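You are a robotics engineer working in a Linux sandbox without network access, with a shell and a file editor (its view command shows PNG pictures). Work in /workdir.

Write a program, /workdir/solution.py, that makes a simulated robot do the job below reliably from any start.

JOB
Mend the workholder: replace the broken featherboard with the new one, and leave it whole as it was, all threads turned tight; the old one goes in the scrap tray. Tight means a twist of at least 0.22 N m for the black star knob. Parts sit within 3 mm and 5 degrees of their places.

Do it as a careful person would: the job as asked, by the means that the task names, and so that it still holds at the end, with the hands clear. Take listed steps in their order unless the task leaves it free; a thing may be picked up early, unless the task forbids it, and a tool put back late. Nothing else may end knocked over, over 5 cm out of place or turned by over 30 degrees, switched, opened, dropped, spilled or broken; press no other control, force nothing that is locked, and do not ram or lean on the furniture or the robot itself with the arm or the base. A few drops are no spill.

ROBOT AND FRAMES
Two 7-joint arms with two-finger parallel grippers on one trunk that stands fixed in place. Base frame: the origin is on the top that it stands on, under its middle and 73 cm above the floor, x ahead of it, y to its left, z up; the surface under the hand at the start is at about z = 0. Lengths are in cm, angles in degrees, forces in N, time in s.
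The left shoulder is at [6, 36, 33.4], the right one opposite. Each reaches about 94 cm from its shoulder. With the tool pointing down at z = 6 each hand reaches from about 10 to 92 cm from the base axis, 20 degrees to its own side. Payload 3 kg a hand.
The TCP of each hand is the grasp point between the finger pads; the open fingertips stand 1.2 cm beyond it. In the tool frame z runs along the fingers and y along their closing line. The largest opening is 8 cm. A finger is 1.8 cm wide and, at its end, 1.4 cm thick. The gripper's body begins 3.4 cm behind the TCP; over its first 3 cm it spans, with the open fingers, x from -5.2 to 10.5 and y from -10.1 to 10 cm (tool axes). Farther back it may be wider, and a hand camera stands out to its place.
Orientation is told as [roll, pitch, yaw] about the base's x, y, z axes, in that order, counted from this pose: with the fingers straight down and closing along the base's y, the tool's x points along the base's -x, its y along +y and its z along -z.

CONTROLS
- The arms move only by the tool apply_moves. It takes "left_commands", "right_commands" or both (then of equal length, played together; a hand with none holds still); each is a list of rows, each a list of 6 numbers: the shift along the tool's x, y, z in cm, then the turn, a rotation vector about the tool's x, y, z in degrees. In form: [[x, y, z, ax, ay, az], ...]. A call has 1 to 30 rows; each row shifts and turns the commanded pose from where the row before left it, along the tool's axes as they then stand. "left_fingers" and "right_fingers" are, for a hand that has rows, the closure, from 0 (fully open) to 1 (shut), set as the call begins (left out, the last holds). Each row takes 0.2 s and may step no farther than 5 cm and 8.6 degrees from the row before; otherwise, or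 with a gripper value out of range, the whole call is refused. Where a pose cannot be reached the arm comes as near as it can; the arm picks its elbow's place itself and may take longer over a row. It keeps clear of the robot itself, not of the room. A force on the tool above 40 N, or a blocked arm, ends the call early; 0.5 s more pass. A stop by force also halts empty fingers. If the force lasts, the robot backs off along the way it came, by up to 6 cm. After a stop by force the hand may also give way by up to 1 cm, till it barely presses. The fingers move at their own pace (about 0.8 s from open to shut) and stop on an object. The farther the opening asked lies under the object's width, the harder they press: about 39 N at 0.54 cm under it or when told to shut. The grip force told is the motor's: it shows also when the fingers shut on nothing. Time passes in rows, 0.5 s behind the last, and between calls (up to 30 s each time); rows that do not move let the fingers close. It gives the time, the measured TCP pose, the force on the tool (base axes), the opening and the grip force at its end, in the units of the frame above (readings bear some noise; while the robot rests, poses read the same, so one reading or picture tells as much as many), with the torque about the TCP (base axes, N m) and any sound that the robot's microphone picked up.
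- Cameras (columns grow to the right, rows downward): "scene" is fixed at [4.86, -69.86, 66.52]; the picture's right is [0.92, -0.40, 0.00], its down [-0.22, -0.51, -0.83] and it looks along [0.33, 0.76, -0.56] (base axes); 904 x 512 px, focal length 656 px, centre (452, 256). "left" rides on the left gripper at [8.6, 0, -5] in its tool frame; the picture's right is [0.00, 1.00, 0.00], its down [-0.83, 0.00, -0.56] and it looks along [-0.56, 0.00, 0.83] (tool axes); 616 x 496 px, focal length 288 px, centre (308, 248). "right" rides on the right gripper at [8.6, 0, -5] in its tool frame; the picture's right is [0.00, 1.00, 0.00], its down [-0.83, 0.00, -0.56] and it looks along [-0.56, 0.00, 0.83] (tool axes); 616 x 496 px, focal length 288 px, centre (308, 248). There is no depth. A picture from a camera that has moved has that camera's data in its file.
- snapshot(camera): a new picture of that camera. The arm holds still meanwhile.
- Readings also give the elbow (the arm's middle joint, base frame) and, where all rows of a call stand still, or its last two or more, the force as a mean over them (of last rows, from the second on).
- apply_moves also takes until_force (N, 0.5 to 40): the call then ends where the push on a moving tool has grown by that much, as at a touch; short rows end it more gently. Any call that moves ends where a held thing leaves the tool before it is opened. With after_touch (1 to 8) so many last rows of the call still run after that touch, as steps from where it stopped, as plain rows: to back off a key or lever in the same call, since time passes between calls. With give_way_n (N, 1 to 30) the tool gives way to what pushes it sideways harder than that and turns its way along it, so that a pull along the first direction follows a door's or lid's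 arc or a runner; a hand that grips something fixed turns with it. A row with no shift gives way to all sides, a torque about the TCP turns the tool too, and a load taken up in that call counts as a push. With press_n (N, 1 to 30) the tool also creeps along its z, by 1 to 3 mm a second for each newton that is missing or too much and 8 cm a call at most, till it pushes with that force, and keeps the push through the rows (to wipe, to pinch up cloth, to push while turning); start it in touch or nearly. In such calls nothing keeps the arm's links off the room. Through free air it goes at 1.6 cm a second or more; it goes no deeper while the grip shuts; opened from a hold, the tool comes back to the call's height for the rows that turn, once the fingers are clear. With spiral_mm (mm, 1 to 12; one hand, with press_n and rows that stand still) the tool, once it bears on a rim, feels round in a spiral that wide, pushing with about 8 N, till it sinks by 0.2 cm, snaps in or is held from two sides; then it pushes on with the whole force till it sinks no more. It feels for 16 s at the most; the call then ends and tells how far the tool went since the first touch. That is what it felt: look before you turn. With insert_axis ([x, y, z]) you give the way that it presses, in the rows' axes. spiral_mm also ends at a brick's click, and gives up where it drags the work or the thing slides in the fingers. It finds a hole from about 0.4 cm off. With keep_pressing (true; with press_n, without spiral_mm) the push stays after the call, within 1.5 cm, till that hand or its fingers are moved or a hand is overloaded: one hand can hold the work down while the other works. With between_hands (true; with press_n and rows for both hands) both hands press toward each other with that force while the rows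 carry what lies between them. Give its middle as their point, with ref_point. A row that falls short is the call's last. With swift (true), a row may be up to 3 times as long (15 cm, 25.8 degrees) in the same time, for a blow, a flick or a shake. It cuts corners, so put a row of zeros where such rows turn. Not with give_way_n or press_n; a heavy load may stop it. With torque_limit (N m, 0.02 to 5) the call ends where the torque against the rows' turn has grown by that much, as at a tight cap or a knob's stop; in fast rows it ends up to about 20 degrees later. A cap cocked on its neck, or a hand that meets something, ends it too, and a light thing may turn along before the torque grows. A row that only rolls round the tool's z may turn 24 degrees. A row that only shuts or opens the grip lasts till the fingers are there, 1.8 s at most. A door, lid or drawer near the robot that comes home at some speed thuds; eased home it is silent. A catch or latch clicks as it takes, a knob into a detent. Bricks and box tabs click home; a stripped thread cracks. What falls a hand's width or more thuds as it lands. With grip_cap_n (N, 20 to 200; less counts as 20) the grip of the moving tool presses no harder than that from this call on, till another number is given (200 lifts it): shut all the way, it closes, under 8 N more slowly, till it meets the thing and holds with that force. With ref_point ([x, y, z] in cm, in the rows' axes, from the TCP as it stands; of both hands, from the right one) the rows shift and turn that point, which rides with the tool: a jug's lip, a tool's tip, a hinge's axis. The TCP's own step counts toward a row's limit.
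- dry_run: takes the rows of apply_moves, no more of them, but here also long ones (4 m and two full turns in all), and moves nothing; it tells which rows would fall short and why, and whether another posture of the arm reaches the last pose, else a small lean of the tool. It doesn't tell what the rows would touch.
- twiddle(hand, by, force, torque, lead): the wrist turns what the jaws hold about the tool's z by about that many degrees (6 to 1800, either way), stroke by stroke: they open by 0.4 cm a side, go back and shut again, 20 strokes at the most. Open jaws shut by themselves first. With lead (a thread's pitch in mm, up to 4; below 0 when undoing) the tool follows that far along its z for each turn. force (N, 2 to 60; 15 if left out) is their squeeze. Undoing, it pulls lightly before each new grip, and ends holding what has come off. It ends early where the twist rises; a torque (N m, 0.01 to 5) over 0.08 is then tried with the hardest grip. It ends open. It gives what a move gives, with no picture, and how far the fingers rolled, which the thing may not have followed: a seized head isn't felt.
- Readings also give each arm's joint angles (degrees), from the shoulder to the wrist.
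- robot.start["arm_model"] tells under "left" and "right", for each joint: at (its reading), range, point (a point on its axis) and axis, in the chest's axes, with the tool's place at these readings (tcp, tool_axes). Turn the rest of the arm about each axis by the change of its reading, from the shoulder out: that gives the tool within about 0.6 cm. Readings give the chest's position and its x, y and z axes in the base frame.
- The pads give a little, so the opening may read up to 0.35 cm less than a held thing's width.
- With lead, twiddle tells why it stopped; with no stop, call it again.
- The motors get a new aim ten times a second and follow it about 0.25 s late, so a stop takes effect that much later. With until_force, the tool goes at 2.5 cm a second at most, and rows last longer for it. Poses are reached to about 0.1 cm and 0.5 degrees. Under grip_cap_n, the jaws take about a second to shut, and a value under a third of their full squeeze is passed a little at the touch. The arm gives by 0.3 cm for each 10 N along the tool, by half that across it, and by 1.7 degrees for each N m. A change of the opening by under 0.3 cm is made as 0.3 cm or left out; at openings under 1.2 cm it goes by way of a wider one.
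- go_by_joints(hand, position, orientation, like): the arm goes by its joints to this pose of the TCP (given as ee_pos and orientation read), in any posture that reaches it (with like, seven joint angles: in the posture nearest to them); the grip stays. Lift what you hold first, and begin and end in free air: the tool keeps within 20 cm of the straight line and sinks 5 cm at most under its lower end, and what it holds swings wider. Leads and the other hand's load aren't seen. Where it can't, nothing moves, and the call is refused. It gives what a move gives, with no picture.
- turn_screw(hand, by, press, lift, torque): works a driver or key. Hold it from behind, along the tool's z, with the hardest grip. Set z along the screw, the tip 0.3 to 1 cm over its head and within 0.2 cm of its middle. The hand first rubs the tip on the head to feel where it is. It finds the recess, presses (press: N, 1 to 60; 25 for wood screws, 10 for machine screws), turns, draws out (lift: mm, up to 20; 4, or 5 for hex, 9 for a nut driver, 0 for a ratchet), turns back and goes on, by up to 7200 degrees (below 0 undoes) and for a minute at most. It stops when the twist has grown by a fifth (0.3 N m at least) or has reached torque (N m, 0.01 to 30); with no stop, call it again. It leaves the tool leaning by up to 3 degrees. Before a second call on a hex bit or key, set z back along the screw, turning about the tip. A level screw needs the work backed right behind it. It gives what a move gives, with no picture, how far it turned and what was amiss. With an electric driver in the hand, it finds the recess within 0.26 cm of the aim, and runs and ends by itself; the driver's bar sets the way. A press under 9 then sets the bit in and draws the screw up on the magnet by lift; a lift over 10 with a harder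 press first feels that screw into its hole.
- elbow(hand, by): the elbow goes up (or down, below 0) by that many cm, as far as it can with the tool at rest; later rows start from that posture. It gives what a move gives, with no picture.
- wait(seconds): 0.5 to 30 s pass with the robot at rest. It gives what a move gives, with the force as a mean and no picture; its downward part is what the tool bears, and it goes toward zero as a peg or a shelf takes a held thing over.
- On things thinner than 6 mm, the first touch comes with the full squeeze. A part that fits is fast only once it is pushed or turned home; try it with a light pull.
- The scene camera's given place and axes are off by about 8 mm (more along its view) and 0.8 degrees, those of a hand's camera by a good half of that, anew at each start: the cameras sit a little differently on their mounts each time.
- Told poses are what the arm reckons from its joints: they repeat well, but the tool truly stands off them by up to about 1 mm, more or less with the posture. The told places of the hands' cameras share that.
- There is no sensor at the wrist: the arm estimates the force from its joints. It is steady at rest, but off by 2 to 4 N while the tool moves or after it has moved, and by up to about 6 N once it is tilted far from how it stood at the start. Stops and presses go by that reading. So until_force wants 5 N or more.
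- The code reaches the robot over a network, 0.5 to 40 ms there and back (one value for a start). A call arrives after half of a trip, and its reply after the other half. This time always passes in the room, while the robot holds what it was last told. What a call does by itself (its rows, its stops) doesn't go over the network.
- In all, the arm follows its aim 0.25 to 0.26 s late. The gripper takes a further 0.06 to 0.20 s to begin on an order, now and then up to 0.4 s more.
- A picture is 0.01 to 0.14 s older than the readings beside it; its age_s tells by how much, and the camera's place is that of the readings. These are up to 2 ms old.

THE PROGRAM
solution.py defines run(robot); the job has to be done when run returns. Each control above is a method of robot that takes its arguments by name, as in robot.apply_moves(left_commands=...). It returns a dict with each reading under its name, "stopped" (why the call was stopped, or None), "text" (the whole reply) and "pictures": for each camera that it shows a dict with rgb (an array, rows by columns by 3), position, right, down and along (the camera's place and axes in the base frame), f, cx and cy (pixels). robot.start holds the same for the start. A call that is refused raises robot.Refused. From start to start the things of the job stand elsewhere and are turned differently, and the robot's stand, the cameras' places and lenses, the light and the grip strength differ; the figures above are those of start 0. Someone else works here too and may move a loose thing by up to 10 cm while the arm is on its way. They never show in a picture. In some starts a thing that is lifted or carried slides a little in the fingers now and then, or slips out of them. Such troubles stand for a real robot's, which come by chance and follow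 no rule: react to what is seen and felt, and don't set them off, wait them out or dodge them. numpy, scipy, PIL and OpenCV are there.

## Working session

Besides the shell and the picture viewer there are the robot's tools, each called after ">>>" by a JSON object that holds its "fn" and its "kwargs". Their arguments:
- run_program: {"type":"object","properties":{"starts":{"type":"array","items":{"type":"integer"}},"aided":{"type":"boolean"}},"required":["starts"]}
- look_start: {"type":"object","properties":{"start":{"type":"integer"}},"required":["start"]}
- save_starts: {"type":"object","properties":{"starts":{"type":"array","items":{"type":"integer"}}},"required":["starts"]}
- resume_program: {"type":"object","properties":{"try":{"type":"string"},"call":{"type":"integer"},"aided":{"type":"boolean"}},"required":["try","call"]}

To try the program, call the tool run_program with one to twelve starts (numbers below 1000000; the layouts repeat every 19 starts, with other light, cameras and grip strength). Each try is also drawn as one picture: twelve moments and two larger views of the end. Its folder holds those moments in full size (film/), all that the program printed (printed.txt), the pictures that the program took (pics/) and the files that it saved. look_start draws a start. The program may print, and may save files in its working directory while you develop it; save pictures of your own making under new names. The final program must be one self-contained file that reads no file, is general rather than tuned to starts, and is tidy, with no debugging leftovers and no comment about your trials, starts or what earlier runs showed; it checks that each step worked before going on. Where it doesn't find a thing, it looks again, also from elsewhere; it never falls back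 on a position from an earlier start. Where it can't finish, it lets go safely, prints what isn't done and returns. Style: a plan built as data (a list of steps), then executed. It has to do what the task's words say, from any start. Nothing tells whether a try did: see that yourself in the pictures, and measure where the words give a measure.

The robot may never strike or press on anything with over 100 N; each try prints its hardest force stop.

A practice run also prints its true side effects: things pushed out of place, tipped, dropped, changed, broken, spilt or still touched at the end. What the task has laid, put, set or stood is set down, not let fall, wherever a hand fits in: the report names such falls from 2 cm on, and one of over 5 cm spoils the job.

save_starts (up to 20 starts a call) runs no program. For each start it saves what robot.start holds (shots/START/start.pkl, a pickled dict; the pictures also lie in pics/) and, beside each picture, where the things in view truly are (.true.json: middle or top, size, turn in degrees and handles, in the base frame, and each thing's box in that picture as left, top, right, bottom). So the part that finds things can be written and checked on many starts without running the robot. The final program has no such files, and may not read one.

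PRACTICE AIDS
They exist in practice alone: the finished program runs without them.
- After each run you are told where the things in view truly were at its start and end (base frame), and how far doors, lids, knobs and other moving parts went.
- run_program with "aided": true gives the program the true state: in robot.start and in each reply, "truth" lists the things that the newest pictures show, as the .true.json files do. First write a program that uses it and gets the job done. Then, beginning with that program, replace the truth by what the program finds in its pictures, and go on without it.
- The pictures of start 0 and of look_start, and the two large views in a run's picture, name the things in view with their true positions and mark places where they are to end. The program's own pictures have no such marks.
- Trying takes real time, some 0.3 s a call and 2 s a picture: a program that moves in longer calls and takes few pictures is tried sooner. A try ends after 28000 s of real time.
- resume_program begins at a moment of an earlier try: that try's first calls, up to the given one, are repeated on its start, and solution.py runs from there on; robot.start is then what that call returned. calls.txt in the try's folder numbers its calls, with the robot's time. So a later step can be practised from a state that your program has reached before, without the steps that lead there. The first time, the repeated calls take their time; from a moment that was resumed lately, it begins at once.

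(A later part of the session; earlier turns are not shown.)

>>> {"fn": "run_program", "kwargs": {"starts": [312,313,314,315,316,317,318,319,320,321,322,323], "aided": false}}

```text
start 312: the program ran to its end; ended at 953 s after 451 calls; force stops 0; side effects: none; picture: runs/040_start312/film.png
truly, at the start (base frame, cm): new featherboard middle [34.2, -27.4, 0.7], turned 164.0 degrees; orange featherboard middle [40.5, -7.9, 5.9], turned -90.0 degrees; thick brass washer middle [40.5, -0.5, 7.0], turned -90.0 degrees; thick brass washer middle [40.5, -8.5, 7.0], turned -90.0 degrees; black star knob middle [40.5, -0.5, 8.7], turned -90.0 degrees; black star knob middle [40.5, -8.5, 8.7], turned -90.0 degrees; broken featherboard middle [40.5, -7.9, 2.5], turned -90.0 degrees; feather scrap top [26.7, 17.8, 0.4], turned -87.0 degrees; featherboard leaflet middle [60.6, -8.4, 13.3], turned -77.0 degrees
truly, at the end (base frame, cm): new featherboard middle [40.5, -8.0, 2.5], turned -90.0 degrees; walnut spacer middle [40.6, -4.6, 4.2], turned -90.0 degrees; orange featherboard middle [40.6, -8.0, 5.9], turned -90.0 degrees; thick brass washer middle [40.5, -0.5, 7.0], turned -90.0 degrees; thick brass washer middle [40.5, -8.5, 7.0], turned -99.0 degrees; black star knob middle [40.5, -0.5, 8.7], turned -64.0 degrees; black star knob middle [40.5, -8.5, 8.7], turned -122.0 degrees; broken featherboard middle [26.8, 17.6, 1.1], turned -177.0 degrees; feather scrap top [26.7, 17.8, 0.4], turned -87.0 degrees
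The workholder is mended.

start 313: the program ran to its end; ended at 1115 s after 492 calls; force stops 0; side effects: none; picture: runs/040_start313/film.png
truly, at the start (base frame, cm): new featherboard middle [19.6, -15.2, 0.7], turned 140.0 degrees; walnut spacer middle [32.5, 10.6, 4.2], turned -135.0 degrees; orange featherboard middle [30.1, 8.2, 5.9], turned -135.0 degrees; thick brass washer middle [35.4, 13.4, 7.0], turned -135.0 degrees; thick brass washer middle [29.7, 7.8, 7.0], turned -135.0 degrees; black star knob middle [35.4, 13.4, 8.7], turned -135.0 degrees; black star knob middle [29.7, 7.8, 8.7], turned -135.0 degrees; broken featherboard middle [30.1, 8.2, 2.5], turned -135.0 degrees; feather scrap top [52.6, 34.3, 0.4], turned -138.0 degrees; featherboard leaflet middle [51.9, -6.4, 13.3], turned -133.0 degrees; scrap tray middle [52.6, 34.3, 1.5], turned -138.0 degrees
truly, at the end (base frame, cm): new featherboard middle [30.0, 8.1, 2.5], turned -135.0 degrees; walnut spacer middle [32.6, 10.7, 4.2], turned -135.0 degrees; orange featherboard middle [30.2, 8.2, 5.9], turned -135.0 degrees; thick brass washer middle [35.3, 13.5, 7.0], turned -70.0 degrees; thick brass washer middle [29.6, 7.8, 7.0], turned -143.0 degrees; black star knob middle [35.4, 13.4, 8.7], turned 146.0 degrees; black star knob middle [29.7, 7.8, 8.7], turned 76.0 degrees; broken featherboard middle [52.8, 34.5, 1.1], turned -49.0 degrees; feather scrap top [52.6, 34.3, 0.4], turned -138.0 degrees
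The workholder is mended.

start 314: the program ran to its end; ended at 1006 s after 475 calls; force stops 0; side effects: none; picture: runs/040_start314/film.png
truly, at the start (base frame, cm): new featherboard middle [43.5, -35.0, 0.7], turned -158.0 degrees; walnut spacer middle [40.5, -4.5, 4.2], turned -90.0 degrees; orange featherboard middle [40.5, -7.9, 5.9], turned -90.0 degrees; thick brass washer middle [40.5, -0.5, 7.0], turned -90.0 degrees; thick brass washer middle [40.5, -8.5, 7.0], turned -90.0 degrees; black star knob middle [40.5, -0.5, 8.7], turned -90.0 degrees; black star knob middle [40.5, -8.5, 8.7], turned -90.0 degrees; broken featherboard middle [40.5, -7.9, 2.5], turned -90.0 degrees; featherboard leaflet middle [68.1, -3.4, 13.3], turned -90.0 degrees; scrap tray middle [40.4, 17.8, 1.5], turned -108.0 degrees
truly, at the end (base frame, cm): new featherboard middle [40.5, -7.9, 2.5], turned -90.0 degrees; walnut spacer middle [40.6, -4.4, 4.2], turned -90.0 degrees; orange featherboard middle [40.6, -7.9, 5.9], turned -90.0 degrees; thick brass washer middle [40.6, -0.5, 7.0], turned -54.0 degrees; thick brass washer middle [40.6, -8.5, 7.0], turned -90.0 degrees; black star knob middle [40.5, -0.5, 8.7], turned 52.0 degrees; black star knob middle [40.5, -8.5, 8.7], turned 173.0 degrees; broken featherboard middle [40.4, 17.8, 1.1], turned -17.0 degrees; feather scrap top [40.4, 17.8, 0.4], turned -108.0 degrees
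The workholder is mended.

start 315: the program ran to its end; ended at 1080 s after 504 calls; force stops 0; side effects: none; picture: runs/040_start315/film.png
truly, at the start (base frame, cm): new featherboard middle [27.7, 33.6, 0.7], turned 159.0 degrees; walnut spacer middle [53.7, 31.8, 4.2], turned -135.0 degrees; orange featherboard middle [51.3, 29.4, 5.9], turned -135.0 degrees; thick brass washer middle [56.6, 34.6, 7.0], turned -135.0 degrees; thick brass washer middle [50.9, 29.0, 7.0], turned -135.0 degrees; black star knob middle [56.6, 34.6, 8.7], turned -135.0 degrees; black star knob middle [50.9, 29.0, 8.7], turned -135.0 degrees; broken featherboard middle [51.3, 29.4, 2.5], turned -135.0 degrees; feather scrap top [71.9, 56.3, 0.4], turned -124.0 degrees; featherboard leaflet middle [62.4, 13.4, 13.3], turned -138.0 degrees
truly, at the end (base frame, cm): new featherboard middle [51.3, 29.3, 2.5], turned -135.0 degrees; walnut spacer middle [53.8, 31.9, 4.2], turned -135.0 degrees; orange featherboard middle [51.3, 29.4, 5.9], turned -135.0 degrees; thick brass washer middle [56.6, 34.6, 7.0], turned -137.0 degrees; thick brass washer middle [50.9, 29.0, 7.0], turned 22.0 degrees; black star knob middle [56.6, 34.6, 8.7], turned 10.0 degrees; black star knob middle [50.9, 29.0, 8.7], turned 125.0 degrees; broken featherboard middle [72.0, 56.5, 1.1], turned -34.0 degrees; feather scrap top [71.9, 56.3, 0.4], turned -124.0 degrees
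The workholder is mended.

start 316: the program ran to its end; ended at 1059 s after 499 calls; force stops 0; side effects: none; picture: runs/040_start316/film.png
truly, at the start (base frame, cm): new featherboard middle [26.6, -11.0, 0.7], turned 81.0 degrees; walnut spacer middle [40.5, -4.5, 4.2], turned -90.0 degrees; orange featherboard middle [40.5, -7.9, 5.9], turned -90.0 degrees; thick brass washer middle [40.5, -0.5, 7.0], turned -90.0 degrees; thick brass washer middle [40.5, -8.5, 7.0], turned -90.0 degrees; black star knob middle [40.5, -0.5, 8.7], turned -90.0 degrees; black star knob middle [40.5, -8.5, 8.7], turned -90.0 degrees; broken featherboard middle [40.5, -7.9, 2.5], turned -90.0 degrees; feather scrap top [37.1, 18.2, 0.4], turned -88.0 degrees; featherboard leaflet middle [65.7, -19.2, 13.3], turned -87.0 degrees; scrap tray middle [37.1, 18.2, 1.5], turned -88.0 degrees
truly, at the end (base frame, cm): new featherboard middle [40.5, -8.0, 2.5], turned -90.0 degrees; walnut spacer middle [40.4, -4.6, 4.2], turned -90.0 degrees; orange featherboard middle [40.4, -8.0, 5.9], turned -90.0 degrees; thick brass washer middle [40.5, -0.6, 7.0], turned -92.0 degrees; thick brass washer middle [40.4, -8.5, 7.0], turned -83.0 degrees; black star knob middle [40.5, -0.5, 8.7], turned 168.0 degrees; black star knob middle [40.5, -8.5, 8.7], turned 120.0 degrees; broken featherboard middle [36.8, 18.1, 1.1], turned -179.0 degrees; feather scrap top [37.1, 18.2, 0.4], turned -88.0 degrees
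The workholder is mended.

start 317: the program ran to its end; ended at 1152 s after 537 calls; force stops 1, the hardest at 40 N; side effects: none; picture: runs/040_start317/film.png
truly, at the start (base frame, cm): new featherboard middle [20.2, 20.1, 0.7], turned 46.0 degrees; walnut spacer middle [40.5, 45.5, 4.2], turned -90.0 degrees; orange featherboard middle [40.5, 42.1, 5.9], turned -90.0 degrees; thick brass washer middle [40.5, 49.5, 7.0], turned -90.0 degrees; thick brass washer middle [40.5, 41.5, 7.0], turned -90.0 degrees; black star knob middle [40.5, 49.5, 8.7], turned -90.0 degrees; black star knob middle [40.5, 41.5, 8.7], turned -90.0 degrees; broken featherboard middle [40.5, 42.1, 2.5], turned -90.0 degrees; feather scrap top [28.7, 73.4, 0.4], turned -78.0 degrees; featherboard leaflet middle [60.0, 40.4, 13.3], turned -95.0 degrees; scrap tray middle [28.7, 73.4, 1.5], turned -78.0 degrees
truly, at the end (base frame, cm): new featherboard middle [40.5, 42.1, 2.5], turned -90.0 degrees; walnut spacer middle [40.5, 45.6, 4.2], turned -90.0 degrees; orange featherboard middle [40.5, 42.2, 5.9], turned -90.0 degrees; thick brass washer middle [40.5, 49.4, 7.0], turned -97.0 degrees; thick brass washer middle [40.4, 41.5, 7.0], turned -82.0 degrees; black star knob middle [40.5, 49.5, 8.7], turned -7.0 degrees; black star knob middle [40.5, 41.5, 8.7], turned -15.0 degrees; broken featherboard middle [28.7, 73.3, 1.1], turned 12.0 degrees; feather scrap top [28.7, 73.4, 0.4], turned -78.0 degrees
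The workholder is mended.

start 318: the program ran to its end; ended at 663 s after 307 calls; force stops 0; side effects: none; picture: runs/040_start318/film.png
truly, at the start (base frame, cm): new featherboard middle [24.4, -13.5, 0.7], turned -65.0 degrees; walnut spacer middle [40.5, 5.5, 4.2], turned -90.0 degrees; orange featherboard middle [40.5, 2.1, 5.9], turned -90.0 degrees; thick brass washer middle [40.5, 9.5, 7.0], turned -90.0 degrees; thick brass washer middle [40.5, 1.5, 7.0], turned -90.0 degrees; black star knob middle [40.5, 9.5, 8.7], turned -90.0 degrees; black star knob middle [40.5, 1.5, 8.7], turned -90.0 degrees; broken featherboard middle [40.5, 2.1, 2.5], turned -90.0 degrees; feather scrap top [40.0, 35.0, 0.4], turned -91.0 degrees; scrap tray middle [40.0, 35.0, 1.5], turned -91.0 degrees; featherboard leaflet middle [66.6, 7.5, 13.3], turned -88.0 degrees
truly, at the end (base frame, cm): new featherboard middle [40.4, 2.0, 2.5], turned -90.0 degrees; walnut spacer middle [40.5, 5.4, 4.2], turned -89.0 degrees; orange featherboard middle [61.4, -30.2, 0.7], turned -2.0 degrees; thick brass washer middle [28.7, -3.5, 0.4], turned 90.0 degrees; thick brass washer middle [28.6, 12.4, 0.4], turned -97.0 degrees; black star knob middle [40.5, 20.5, 1.4], turned 31.0 degrees; black star knob middle [12.5, -11.5, 1.4], turned 31.0 degrees; broken featherboard middle [39.9, 34.8, 1.1], turned 179.0 degrees; feather scrap top [40.0, 35.0, 0.4], turned -91.0 degrees
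Stopped: the left hand was stopped. Not done: fit orange featherboard; fit front washer; fit rear washer; screw_on front knob; screw_on rear knob; withdraw

start 319: the program ran to its end; ended at 941 s after 453 calls; force stops 0; side effects: none; picture: runs/040_start319/film.png
truly, at the start (base frame, cm): new featherboard middle [37.3, -0.7, 0.7], turned 31.0 degrees; walnut spacer middle [40.5, 25.5, 4.2], turned -90.0 degrees; orange featherboard middle [40.5, 22.1, 5.9], turned -90.0 degrees; thick brass washer middle [40.5, 29.5, 7.0], turned -90.0 degrees; thick brass washer middle [40.5, 21.5, 7.0], turned -90.0 degrees; black star knob middle [40.5, 29.5, 8.7], turned -90.0 degrees; black star knob middle [40.5, 21.5, 8.7], turned -90.0 degrees; broken featherboard middle [40.5, 22.1, 2.5], turned -90.0 degrees; featherboard leaflet middle [65.1, 11.3, 13.3], turned -90.0 degrees; scrap tray middle [30.1, 55.0, 1.5], turned -114.0 degrees
truly, at the end (base frame, cm): new featherboard middle [40.5, 22.1, 2.5], turned -90.0 degrees; walnut spacer middle [40.6, 25.5, 4.2], turned -90.0 degrees; orange featherboard middle [40.6, 22.1, 5.9], turned -89.0 degrees; thick brass washer middle [40.5, 29.5, 7.0], turned 77.0 degrees; thick brass washer middle [40.5, 21.5, 7.0], turned -96.0 degrees; black star knob middle [40.5, 29.5, 8.7], turned 116.0 degrees; black star knob middle [40.5, 21.5, 8.7], turned -3.0 degrees; broken featherboard middle [30.1, 55.0, 1.1], turned -24.0 degrees; feather scrap top [30.1, 55.0, 0.4], turned -114.0 degrees
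The workholder is mended.

start 320: the program ran to its end; ended at 1046 s after 512 calls; force stops 0; side effects: none; picture: runs/040_start320/film.png
truly, at the start (base frame, cm): new featherboard middle [28.1, -30.0, 0.7], turned 81.0 degrees; walnut spacer middle [40.5, -4.5, 4.2], turned -90.0 degrees; orange featherboard middle [40.5, -7.9, 5.9], turned -90.0 degrees; thick brass washer middle [40.5, -0.5, 7.0], turned -90.0 degrees; thick brass washer middle [40.5, -8.5, 7.0], turned -90.0 degrees; black star knob middle [40.5, -0.5, 8.7], turned -90.0 degrees; black star knob middle [40.5, -8.5, 8.7], turned -90.0 degrees; broken featherboard middle [40.5, -7.9, 2.5], turned -90.0 degrees; featherboard leaflet middle [60.7, -9.8, 13.3], turned -84.0 degrees
truly, at the end (base frame, cm): new featherboard middle [40.5, -8.0, 2.5], turned -90.0 degrees; walnut spacer middle [40.5, -4.5, 4.2], turned -90.0 degrees; orange featherboard middle [40.5, -7.9, 5.9], turned -90.0 degrees; thick brass washer middle [40.6, -0.5, 7.0], turned -90.0 degrees; thick brass washer middle [40.6, -8.5, 7.0], turned -100.0 degrees; black star knob middle [40.5, -0.5, 8.7], turned 118.0 degrees; black star knob middle [40.5, -8.5, 8.7], turned 108.0 degrees; broken featherboard middle [27.0, 20.6, 1.1], turned -166.0 degrees; feather scrap top [27.0, 20.3, 0.4], turned -77.0 degrees
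The workholder is mended.

start 321: the program ran to its end; ended at 1075 s after 493 calls; force stops 0; side effects: none; picture: runs/040_start321/film.png
truly, at the start (base frame, cm): new featherboard middle [27.3, -31.2, 0.7], turned -34.0 degrees; walnut spacer middle [40.5, 5.5, 4.2], turned -90.0 degrees; orange featherboard middle [40.5, 2.1, 5.9], turned -90.0 degrees; thick brass washer middle [40.5, 9.5, 7.0], turned -90.0 degrees; thick brass washer middle [40.5, 1.5, 7.0], turned -90.0 degrees; black star knob middle [40.5, 9.5, 8.7], turned -90.0 degrees; black star knob middle [40.5, 1.5, 8.7], turned -90.0 degrees; broken featherboard middle [40.5, 2.1, 2.5], turned -90.0 degrees; featherboard leaflet middle [59.7, 3.3, 13.3], turned -92.0 degrees; scrap tray middle [39.5, 32.1, 1.5], turned -90.0 degrees
truly, at the end (base frame, cm): new featherboard middle [40.5, 2.1, 2.5], turned -90.0 degrees; walnut spacer middle [40.4, 5.5, 4.2], turned -90.0 degrees; orange featherboard middle [40.4, 2.2, 5.9], turned -90.0 degrees; thick brass washer middle [40.6, 9.5, 7.0], turned -98.0 degrees; thick brass washer middle [40.5, 1.5, 7.0], turned -90.0 degrees; black star knob middle [40.5, 9.5, 8.7], turned 58.0 degrees; black star knob middle [40.5, 1.5, 8.7], turned -1.0 degrees; broken featherboard middle [39.3, 32.1, 1.1], turned 180.0 degrees; feather scrap top [39.5, 32.1, 0.4], turned -90.0 degrees
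The workholder is mended.

start 322: the program ran to its end; ended at 910 s after 444 calls; force stops 0; side effects: none; picture: runs/040_start322/film.png
truly, at the start (base frame, cm): new featherboard middle [26.8, -18.4, 0.7], turned -71.0 degrees; walnut spacer middle [40.5, -4.5, 4.2], turned -90.0 degrees; orange featherboard middle [40.5, -7.9, 5.9], turned -90.0 degrees; thick brass washer middle [40.5, -0.5, 7.0], turned -90.0 degrees; thick brass washer middle [40.5, -8.5, 7.0], turned -90.0 degrees; black star knob middle [40.5, -0.5, 8.7], turned -90.0 degrees; black star knob middle [40.5, -8.5, 8.7], turned -90.0 degrees; broken featherboard middle [40.5, -7.9, 2.5], turned -90.0 degrees; featherboard leaflet middle [63.7, -8.2, 13.3], turned -91.0 degrees; scrap tray middle [33.6, 19.4, 1.5], turned -114.0 degrees
truly, at the end (base frame, cm): new featherboard middle [40.5, -7.9, 2.5], turned -90.0 degrees; walnut spacer middle [40.4, -4.4, 4.2], turned -90.0 degrees; orange featherboard middle [40.4, -7.9, 5.9], turned -90.0 degrees; thick brass washer middle [40.6, -0.5, 7.0], turned -89.0 degrees; thick brass washer middle [40.5, -8.4, 7.0], turned -37.0 degrees; black star knob middle [40.5, -0.5, 8.7], turned 178.0 degrees; black star knob middle [40.5, -8.5, 8.7], turned 58.0 degrees; broken featherboard middle [33.7, 19.6, 1.1], turned 156.0 degrees; feather scrap top [33.6, 19.4, 0.4], turned -114.0 degrees
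The workholder is mended.

start 323: the program ran to its end; ended at 988 s after 469 calls; force stops 0; side effects: none; picture: runs/040_start323/film.png
truly, at the start (base frame, cm): new featherboard middle [20.1, -15.5, 0.7], turned 40.0 degrees; walnut spacer middle [40.5, 5.5, 4.2], turned -90.0 degrees; orange featherboard middle [40.5, 2.1, 5.9], turned -90.0 degrees; thick brass washer middle [40.5, 9.5, 7.0], turned -90.0 degrees; thick brass washer middle [40.5, 1.5, 7.0], turned -90.0 degrees; black star knob middle [40.5, 9.5, 8.7], turned -90.0 degrees; black star knob middle [40.5, 1.5, 8.7], turned -90.0 degrees; broken featherboard middle [40.5, 2.1, 2.5], turned -90.0 degrees; feather scrap top [48.2, 34.5, 0.4], turned -74.0 degrees; scrap tray middle [48.2, 34.5, 1.5], turned -74.0 degrees; featherboard leaflet middle [66.5, 2.3, 13.3], turned -92.0 degrees
truly, at the end (base frame, cm): new featherboard middle [40.4, 2.0, 2.5], turned -91.0 degrees; walnut spacer middle [40.6, 5.5, 4.2], turned -90.0 degrees; orange featherboard middle [40.6, 2.0, 5.9], turned -90.0 degrees; thick brass washer middle [40.4, 9.5, 7.0], turned -100.0 degrees; thick brass washer middle [40.5, 1.5, 7.0], turned -96.0 degrees; black star knob middle [40.5, 9.5, 8.7], turned 116.0 degrees; black star knob middle [40.5, 1.5, 8.7], turned 119.0 degrees; broken featherboard middle [48.2, 34.5, 1.1], turned 16.0 degrees; feather scrap top [48.2, 34.5, 0.4], turned -74.0 degrees
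The workholder is mended.
```

View /workdir/runs/040_start318/film.png

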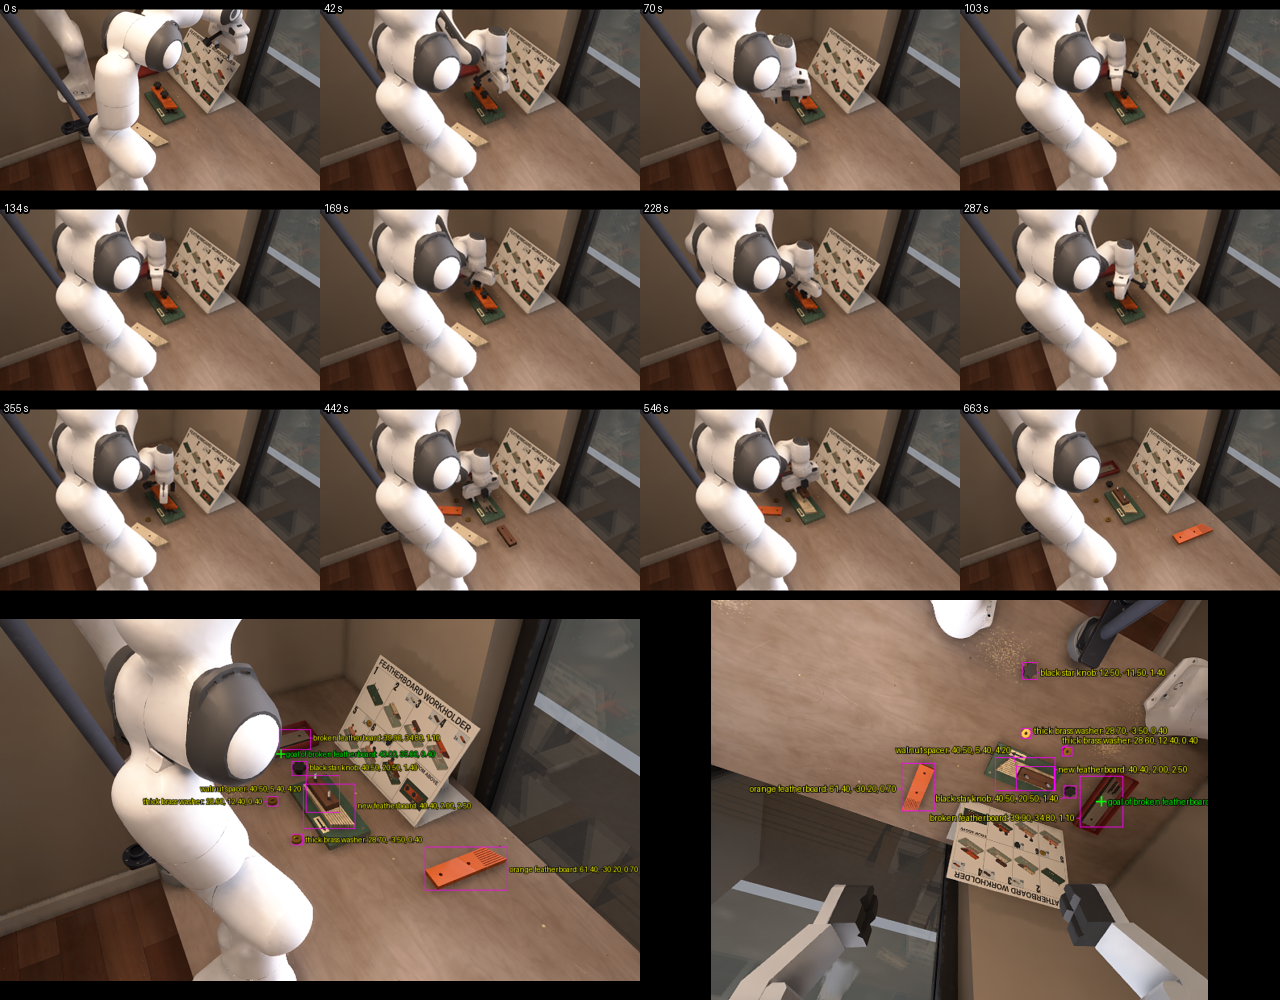

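```bash
cd /workdir; tail -n 60 runs/040_start318/calls.txt | cut -c1-260; ls runs/040_start318/pics | tail -20; cat runs/040_start318/printed.txt; cat dev/harness.py
```

```text
248 530.1 s apply_moves
249 532.5 s apply_moves
250 534.1 s apply_moves
251 536.7 s apply_moves
252 538.8 s go_by_joints
253 538.8 s snapshot
254 542.1 s apply_moves
255 543.4 s apply_moves
256 544.5 s apply_moves
257 546.3 s apply_moves
258 552.4 s apply_moves
259 553.4 s apply_moves
260 554.7 s apply_moves
261 554.8 s snapshot
262 561.0 s go_by_joints
263 561.0 s snapshot
264 566.2 s apply_moves
265 567.9 s apply_moves
266 570.3 s apply_moves
267 571.6 s apply_moves
268 572.8 s apply_moves
269 574.3 s apply_moves
270 575.8 s go_by_joints
271 575.9 s snapshot
272 581.9 s go_by_joints
273 582.0 s snapshot
274 589.3 s go_by_joints
275 589.3 s snapshot
276 609.5 s apply_moves
277 611.5 s go_by_joints
278 613.2 s apply_moves
279 616.2 s apply_moves
280 617.9 s apply_moves
281 620.4 s apply_moves
282 630.2 s apply_moves
283 632.2 s go_by_joints
284 634.6 s go_by_joints
285 636.9 s apply_moves
286 637.0 s snapshot
287 640.0 s apply_moves
288 640.9 s apply_moves
289 642.7 s apply_moves
290 644.0 s apply_moves
291 645.0 s apply_moves
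292 646.0 s apply_moves
293 646.9 s apply_moves
294 647.6 s apply_moves
295 648.4 s apply_moves
296 649.1 s apply_moves
297 649.9 s apply_moves
298 650.6 s apply_moves
299 651.4 s apply_moves
300 652.1 s apply_moves
301 652.9 s apply_moves
302 653.6 s apply_moves
303 654.3 s apply_moves
304 655.1 s apply_moves
305 658.0 s apply_moves
306 661.6 s go_by_joints
307 663.4 s apply_moves
275_left.json
275_left.png
284_left.json
284_left.png
286_left.json
286_left.png
293_left.json
293_left.png
302_left.json
302_left.png
304_left.json
304_left.png
313_left.json
313_left.png
315_left.json
315_left.png
317_left.json
317_left.png
329_left.json
329_left.png
Stopped: the left hand was stopped. Not done: fit orange featherboard; fit front washer; fit rear washer; screw_on front knob; screw_on rear knob; withdraw


# ======== development harness (never in the final file)
import pickle as _pk, time as _tm, traceback as _tb
_log = open("log.txt", "w")
_n = [0, 0]
def _say(*a): print(*a, file=_log, flush=True)
def _r(x, d=2): return np.round(np.asarray(x, float), d).tolist()
def _fr(F): return None if F is None else (_r(F[:3, 3]), round(float(heading(F[:, 0])), 1), round(float(lean(F)), 1))
class _Proxy:
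    def __init__(s, robot): s._r = robot; s.start = robot.start; s.Refused = robot.Refused; s.last = robot.start; s.truth = {}
    def __getattr__(s, name):
        def f(**kw):
            try: r = getattr(s._r, name)(**kw)
            except s.Refused as e: _say("!! REFUSED", name, e); raise
            _n[0] += 1
            if name == "snapshot":
                h = kw["camera"]; p = dict(r["pictures"][h]); p["rgb"] = cv2.imencode(".png", p["rgb"])[1]
                d = {k: v for k, v in s.last.items() if k not in ("pictures", "arm_model")}; d["truth"] = r.get("truth", [])
                j = _JOB[0]; arm = next((a for a in j.arms if a.side == h), None)
                _pk.dump({"pic": p, "read": d, "hand": h, "mount": arm and arm.mount, "lens": arm and arm.lens, "held": arm and arm.part and (arm.part.name, arm.grasp),
                          "frames": {t.name: (t.frame, t.on_studs) for t in [j.scene.plate, j.scene.tray, j.scene.leaflet, *j.scene.parts.values()]}}, open("s%03d.pkl" % _n[1], "wb"))
                _say(f"    #{_n[0]} snap s{_n[1]:03d}"); _n[1] += 1
                for o in r.get("truth", []):
                    if "centre" in o:
                        key = (o["name"], *o["centre"], o["yaw"], o["tilt"])
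                        if key not in s.truth: s.truth[key] = 1; _say("      T", *key)
                return r
            h = kw.get("hand") or ("left" if "left_commands" in kw else "right")
            if h + "_ee_pos" in r:
                s.last = r
                o = {k.replace(h + "_", ""): (len(v) if "commands" in k else _r(v, 0 if k == "like" else 2)) for k, v in kw.items() if k not in ("hand", "insert_axis", "orientation")}
                _say(f"    #{_n[0]} {name[:7]} {h[0]} {o} t{r['clock']}", r[h + "_ee_pos"], r[h + "_orientation"], "F", r[h + "_wrist_force"], "Mz", r[h + "_moment"][2], "w", r[h + "_grip_width"], "q", _r(r[h + "_joint angles"], 0), ("STOP " + r["stopped"][:200]) if r["stopped"] else "")
                x = [l for l in r["text"].split("\n") if not l.startswith(("left_", "right_", "chest", "clock", "left joints", "right joints", "truth")) and l != r["stopped"] and l.strip() and l not in s.truth]
                for l in x:
                    if l.startswith("stops so"): s.truth[l] = 1
                if x: _say("      X", [l[:200] for l in x[:5]])
            return r
        return f
_JOB = [None]
def _trace(cls, name, show=lambda s, a, r: ""):
    orig = getattr(cls, name)
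    def f(s, *a, **k):
        lab = name + " " + " ".join(x.name if isinstance(x, Thing) else x.side if isinstance(x, Arm) else x if isinstance(x, str) else "" for x in a)
        t = _tm.process_time()
        if name == "attempt": _JOB[0] = s; _say("==", lab, "call", _n[0])
        try: r = orig(s, *a, **k)
        except (Trouble, ValueError) as e:
            if not getattr(e, "told", 0): e.told = 1; _say("!! TROUBLE in", lab, ":", e if isinstance(e, Trouble) else _tb.format_exc())
            raise
        if name != "attempt" and show: _say("  >", lab, show(s, a, r), "cpu %.1f" % (_tm.process_time() - t))
        return r
    setattr(cls, name, f)
_search = search
def search(views, kind, *a, **k):
    r = _search(views, kind, *a, **k); _say("      search", _fr(r[0]), round(r[1], 2)); return r
_trace(Job, "attempt")
_trace(Job, "survey", lambda s, a, r: [(t.name, _fr(t.frame)) for t in (s.scene.plate, s.scene.leaflet, s.scene.tray, s.scene.parts["new featherboard"])])
_trace(Job, "calibrate", lambda s, a, r: (_fr(a[1].frame), _r(step_between(np.eye(4), a[0].mount))))
_trace(Job, "sight", lambda s, a, r: (bool(r), _fr(a[1].frame)))
_trace(Job, "hunt", lambda s, a, r: _fr(a[0].frame))
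_trace(Job, "look_in_hand", lambda s, a, r: (_r(a[0].grasp[:3, 3]), _r(step_between(DOWN, a[0].grasp)[3:], 1), round(float(lean(DOWN @ a[0].grasp)), 1)))
_trace(Scene, "route", lambda s, a, r: (r[0] and (r[0].arm.side, round(float(r[0].cost), 1), _fr(inverse(r[0].grasp) @ DOWN)), r[1] and _fr(r[1][0][1])))
_trace(Job, "remeasure", lambda s, a, r: _fr(s.scene.plate.frame))
_trace(Job, "look_round", lambda s, a, r: (round(r, 2), a[0].on_studs, _fr(a[0].frame)))
for _m in ("take", "set_down", "slide_on", "unscrew", "start_thread", "screw_down", "twist_tight", "put_aside", "scrap", "fit", "screw_on", "measure_workholder", "recover", "withdraw", "empty_hands", "unload"):
    _trace(Job, _m, None)
_trace(Scene, "haul", lambda s, a, r: ("??", r and (r[0].side, _fr(r[1]), _r(r[2], 1))))
_by_cost = by_cost
def by_cost(options):
    r = _by_cost(options)
    if r and isinstance(r[0][1], tuple) and len(r[0][1]) == 2 and isinstance(r[0][1][1], list) and (len(r[0][1][1]) > 1 or r[0][0] > 2.5):
        _say("  ?? crossing options", len(r), "cost %.2f" % r[0][0], "legs", len(r[0][1][1]))
    return r
_run = run
def run(robot):
    try: _run(_Proxy(robot))
    except Exception:
        _say(_tb.format_exc()); print(_tb.format_exc()[-600:])
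    _say("END")
```

```bash
cd /workdir && sed -n 678,940p solution.py
```

```text
# ---------------------------------------------------------------- the arms

DOWN = pose(pitch=180)     # the tool with its fingers straight down
WRIST_BACK = 20.7          # the wrist's centre lies this far behind the TCP
WRIST_SIDE = 8.8           # and this far toward the shoulder
UPPER_ARM = 32.7           # from the shoulder to the elbow
FOREARM = 39.3             # from the elbow to the wrist's centre
KINKS = (14.6, 12.1)       # the angles between these two lines and the axes of their links
MIDDLE_ROLL = -45.0        # the middle of the last joint's range
SLANTED = 160.0            # the lean below which the tool counts as slanted; straight down is 180
SLOP = 0.3                 # how far the tool may stay behind its aim


class Trouble(Exception):
    """Something did not go as planned; the step may be tried again."""


def body_points():
    """Points on a roomy envelope of the gripper's body, its camera and the wrist, in tool axes."""
    layers = [at_height(grid(np.linspace(-5.2, 4, 7), np.linspace(-10.1, 10.1, 15)), -4.1),
              at_height(grid(np.linspace(5, 10.5, 5), (-2.5, 0, 2.5)), -3.4)]
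    for z in (-7, -11):
        layers.append(at_height(along_outline(rectangle(-5.2, 4, -10.1, 10.1), 2.5)[0], z))
        layers.append(at_height(rectangle(6, 10.5, -2.5, 2.5), z))
    return np.vstack(layers + [at_height(circle(9, count=14), z) for z in (-14, -20, -26, -32)])


def hull_points():
    """Points on the bare outline of the same parts, for tight spots."""
    slab = grid((-2.3, 0, 2.3), np.linspace(-10.3, 10.3, 15), (-3.4, -4.5, -6, -8, -11, -14.5))
    box = grid((-5.3, -4, -3), (-1.7, 0, 1.7), np.linspace(-8.1, -4.5, 6))
    boom = ((3.5, -8.5), (5.4, -7.6), (7.3, -6.3), (8.4, -5.5), (9.5, -4.8), (10.3, -5.8), (11, -6.9))
    camera = [(x, y, z) for x, z in boom for y in (-1.4, 0, 1.4)]
    return np.vstack([slab, box, camera] + [at_height(circle(4.8, count=12), z) for z in range(-11, -33, -3)])


def finger_points(opening):
    thickness = ((1.2, 1.4), (0.4, 1.6), (-0.5, 1.9), (-1.5, 2.5), (-2.8, 2.8))
    return np.array([(x, side * (opening / 2 + share * thick), z) for z, thick in thickness
                     for x in (-0.9, 0, 0.9) for share in (0, 0.5, 1) for side in (-1, 1)])


BODY = body_points()
HULL = hull_points()
WRIST_BALL = 7 * unit(grid(span(3, 2), span(3, 2), span(3, 2)))


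def camera_of(picture):
    frame = pose(*picture["position"])
    frame[:3, :3] = Rotation.from_matrix(np.c_[picture["right"], picture["down"], picture["along"]]).as_matrix()
    return frame


def line_to(start, goal, stride, turn=7.5):
    """Poses on the straight way to the goal, at most a stride and a turn apart."""
    step = step_between(start, goal)
    count = int(np.ceil(max(np.linalg.norm(step[:3]) / stride, np.linalg.norm(step[3:]) / turn, 1e-6)))
    return [start @ twists(step * (i + 1) / count) for i in range(count)]


class Arm:
    """One arm with its hand and camera. The aim is the pose that it was last told."""

    def __init__(self, robot, side):
        self.robot, self.side, self.reply = robot, side, robot.start
        self.sense = 1 if side == "left" else -1
        self.model = robot.start["arm_model"][side]
        self.pivots = np.add(robot.start["chest position"], self.model["point"])
        self.shoulder = self.pivots[1]
        self.aim = self.home = self.tool
        self.lens = inverse(self.tool) @ camera_of(robot.start["pictures"][side])
        self.mount = np.eye(4)
        self.calibrated = False
        self.part = None       # what the hand holds
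        self.grasp = None      # its pose in tool axes
        self.pinch = 0.0       # and the opening at which it was gripped
        self.stopover = None   # places on the table for it, if it has to be taken anew on its way
        self.balked = []       # the poses that the hand has failed to reach

    def read(self, name):
        return np.array(self.reply[f"{self.side}_{name}"], float)

    @property
    def tool(self):
        roll, pitch, yaw = self.read("orientation")
        return pose(*self.read("ee_pos"), yaw, pitch, roll) @ DOWN

    @property
    def opening(self):
        return float(self.read("grip_width"))

    @property
    def joints(self):
        return self.read("joint angles")

    def polar(self, point):
        """The level distance and the bearing of a point from the shoulder."""
        offset = point[..., :2] - self.shoulder[:2]
        return length(offset), heading(offset)

    def tool_at(self, radius, bearing, z, roll, tilt=0.0):
        """The tool's pose from its place round the shoulder, its roll, and its tilt toward the shoulder."""
        return (pose(*self.shoulder[:2], z, bearing) @ pose(radius, pitch=tilt)
                @ pose(yaw=self.sense * roll) @ DOWN)

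    def lookout(self, swing=0.0, roll=0.0, tilt=22.0):
        """A pose high over the table in front of the arm's base, swung inward by an angle."""
        bearing = self.polar(self.home[:3, 3])[1] - self.sense * swing
        return self.tool_at(44 - WRIST_BACK * np.sin(np.radians(tilt)), bearing, 56, roll, tilt)

    @cached_property
    def parking(self):
        """Where the hand waits, high enough for the other arm to pass under it."""
        return self.tool_at(30, self.polar(self.home[:3, 3])[1], 73, 0, 10)

    @property
    def parked(self):
        return length(step_between(self.aim, self.parking)) < 3

    def posture(self, tool):
        """Roughly the joint angles for a pose with the elbow straight up, and the wrist's place."""
        ahead = tool[..., :3, 2]
        wrist = tool[..., :3, 3] - WRIST_BACK * ahead - self.shoulder
        pitch = np.arcsin((unit(wrist[..., :2]) * ahead[..., :2]).sum(-1))
        out, up = length(wrist[..., :2]) - WRIST_SIDE * np.cos(pitch), wrist[..., 2] - WRIST_SIDE * np.sin(pitch)
        distance, slope = np.hypot(out, up), np.degrees(np.arctan2(out, up))
        upper = slope - corner(distance, UPPER_ARM, FOREARM) - KINKS[0]
        lower = slope + corner(distance, FOREARM, UPPER_ARM) + KINKS[1]
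        tilt = unit(np.cross((0, 0, -1), ahead) + 1e-12) * (180 - lean(tool))[..., None]
        yaw = heading(Rotation.from_rotvec(-tilt, degrees=True).apply(-tool[..., :3, 0]))
        roll = MIDDLE_ROLL + wrapped(self.sense * (yaw - heading(wrist)) - MIDDLE_ROLL)
        joints = (-self.sense * heading(wrist), upper, 0, lower - upper, 0, 180 - lower - np.degrees(pitch), roll)
        return np.stack(np.broadcast_arrays(*joints), -1), wrist

    def strain(self, tool):
        """0 where the arm reaches with ease; 1 where it meets a limit or the trunk, or its elbow juts out."""
        joints, wrist = self.posture(tool)
        swing, upper, _, fold, _, bend, roll = np.moveaxis(joints, -1, 0)
        outward = unit(wrist[..., :2])
        along = np.clip(-outward @ self.shoulder[:2], 0, length(wrist[..., :2]))
        trunk = length(self.shoulder[:2] + along[..., None] * outward)
        jut = UPPER_ARM * np.sin(np.radians(np.maximum(-upper, 0))) * np.sin(np.radians(swing))
        limits = ((fold - 165) / 12, (74 - fold) / 26, (-2 - bend) / 22, (np.abs(roll - MIDDLE_ROLL) - 105) / 45,
                  (np.abs(swing) - 100) / 30, (12 - trunk) / 8, (jut - 7) / 5)
        return np.maximum(np.max(limits, axis=0), 0)

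    def hull(self, tool):
        """Points on the bare outline of the hand, and of the wrist's joints where a slant brings them low."""
        inward = unit(placed(inverse(tool), np.r_[self.shoulder[:2], tool[2, 3] + 40]) * (1, 1, 0))
        wrist = [WRIST_BALL + WRIST_SIDE * inward - (0, 0, WRIST_BACK)] if lean(tool) < SLANTED else []
        return placed(tool, np.vstack([HULL, *wrist]))

    def tools_at(self, joints):
        """The tool's poses for rows of joint angles."""
        tools = np.eye(4)
        for pivot, axis, turns in zip(self.pivots, self.model["axis"], (joints - self.model["at"]).T):
            frames = twists(np.outer(turns, np.r_[0, 0, 0, axis]))
            frames[:, :3, 3] = pivot - frames[:, :3, :3] @ pivot
            tools = tools @ frames
        return tools @ self.home

    def joints_for(self, tool, like=None):
        """The joint angles for a pose, near the given ones or else with the elbow up or a little inward."""
        def misses(joints):
            miss = step_between(tool, self.tools_at(joints[None])[0])
            return np.r_[miss[:3], miss[3:] / 3, (joints - like) / 300]

        if like is None:
            like = self.posture(tool)[0]
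            like[4] = 4 * max(like[3] - 170, 0)
        limits = np.transpose(self.model["range"]) + ((1,), (-1,))
        return least_squares(misses, np.clip(like, *limits), bounds=limits, ftol=1e-3).x

    def call(self, control, **arguments):
        """Uses a control of this arm; gives why it stopped, or an empty string."""
        self.reply = getattr(self.robot, control)(hand=self.side, **arguments)
        self.aim = self.tool
        return self.reply["stopped"] or ""

    def follow(self, path, **options):
        """Moves through the poses; gives why it stopped, or an empty string."""
        for first in range(0, len(path), 30):
            poses = [self.aim] + list(path[first:first + 30])
            rows = [np.round(step_between(a, b), 5).tolist() for a, b in zip(poses, poses[1:])]
            self.reply = self.robot.apply_moves(**{f"{self.side}_commands": rows}, **options)
            stopped = self.reply["stopped"] or ("out of reach" if "out of reach" in self.reply["text"] else "")
            if "on the row's line" in stopped:
                way = unit(poses[-1][:3, 3] - poses[0][:3, 3] + 1e-9)
                self.aim = shifted(poses[0], *way * ((self.tool - poses[0])[:3, 3] @ way))
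            elif stopped or "press_n" in options:
                self.aim = self.tool
            else:
                self.aim = poses[-1]
            if stopped:
                return stopped
        return ""

    def glide(self, goal, stride=2.0, **options):
        return self.follow(line_to(self.aim, goal, stride), **options)

    def fingers(self, opening):
        self.follow([self.aim], **{f"{self.side}_fingers": float(np.clip(1 - opening / 8, 0, 1))})

    def release(self, opening):
        """Opens the fingers. An upright elbow that is bent to its limit locks the arm, so it is swung aside."""
        self.fingers(opening)
        if self.joints[3] > self.model["range"][3][1] - 0.5 and abs(self.joints[2]) < 20:
            upright, outward = self.aim, pose(*self.aim[:3, 3], self.polar(self.aim[:3, 3])[1])
            self.glide(outward @ pose(pitch=4) @ inverse(outward) @ upright)
            self.call("elbow", by=-1.5)
            self.glide(upright)

    def press(self, force, path=None, **options):
        """Pushes straight down with a force, at rest or along a path."""
        return self.follow(path or [self.aim] * 10, press_n=force, insert_axis=(-self.aim[2, :3]).tolist(), **options)

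    def swing(self, goal, joints):
        """Goes to a pose by the joints, or if that is refused warily along the same way; gives why it stopped."""
        roll, pitch, yaw = Rotation.from_matrix((goal @ DOWN)[:3, :3]).as_euler("xyz", degrees=True).tolist()
        try:
            stopped = self.call("go_by_joints", position=goal[:3, 3].tolist(), orientation=[roll, pitch, yaw],
                                like=joints.tolist())
        except self.robot.Refused:
            corners = [self.aim, *self.tools_at(np.linspace(self.joints, joints, 7))[1:-1], goal]
            path = [tool for leg in zip(corners, corners[1:]) for tool in line_to(*leg, 3)]
            stopped = self.follow(path, until_force=15)
        self.aim = self.tool if stopped else goal
        return stopped

    def settle(self):
        """In free air, lets the reading correct the aim; gives by about how much that was off."""
        miss = step_between(self.aim, self.tool)
        off = max(length(miss[:3]), length(miss[3:]) / 6)
        self.aim = self.aim @ twists(miss * (0.4 if off < SLOP else 1))
        return off

    def look(self, blocks=(), with_part=True):
        """A view from the hand's camera, in which the fingers and the blocks hide what lies behind."""
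        picture = self.robot.snapshot(camera=self.side)["pictures"][self.side]
        told = camera_of(picture)
        view = View(picture, told @ self.mount)
        view.tool = told @ inverse(self.lens)
        view.own = self.in_the_way(view.tool, with_part)
        return view.veil(view.own + list(blocks))

    def share_in_sight(self, tool, points, blocks):
        """The share of the points that the camera would see from this pose."""
        camera = tool @ self.lens
        rays = placed(inverse(camera), points)
        picture = self.robot.start["pictures"][self.side]
        framed = (np.abs(rays[:, :2]) * picture["f"] < 0.93 * rays[:, 2:] * (picture["cx"], picture["cy"])).all(1)
        blocks = blocks_at(inverse(camera), blocks + self.in_the_way(tool))
        return float((framed & (first_hit(rays, blocks) > 0.95)).mean())

    def in_the_way(self, tool, with_part=True):
        """The blocks of the fingers and of what they hold, as far as they hide things from the camera."""
        blocks = [block(rectangle(-1.3, 1.3, *sorted((side * self.opening / 2, side * 14))), -4, 1.4)
                  for side in (-1, 1)]
        if self.part and with_part:
            blocks += blocks_at(self.grasp, self.part.kind.shape.blocks)
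        return blocks_at(tool, blocks)
```

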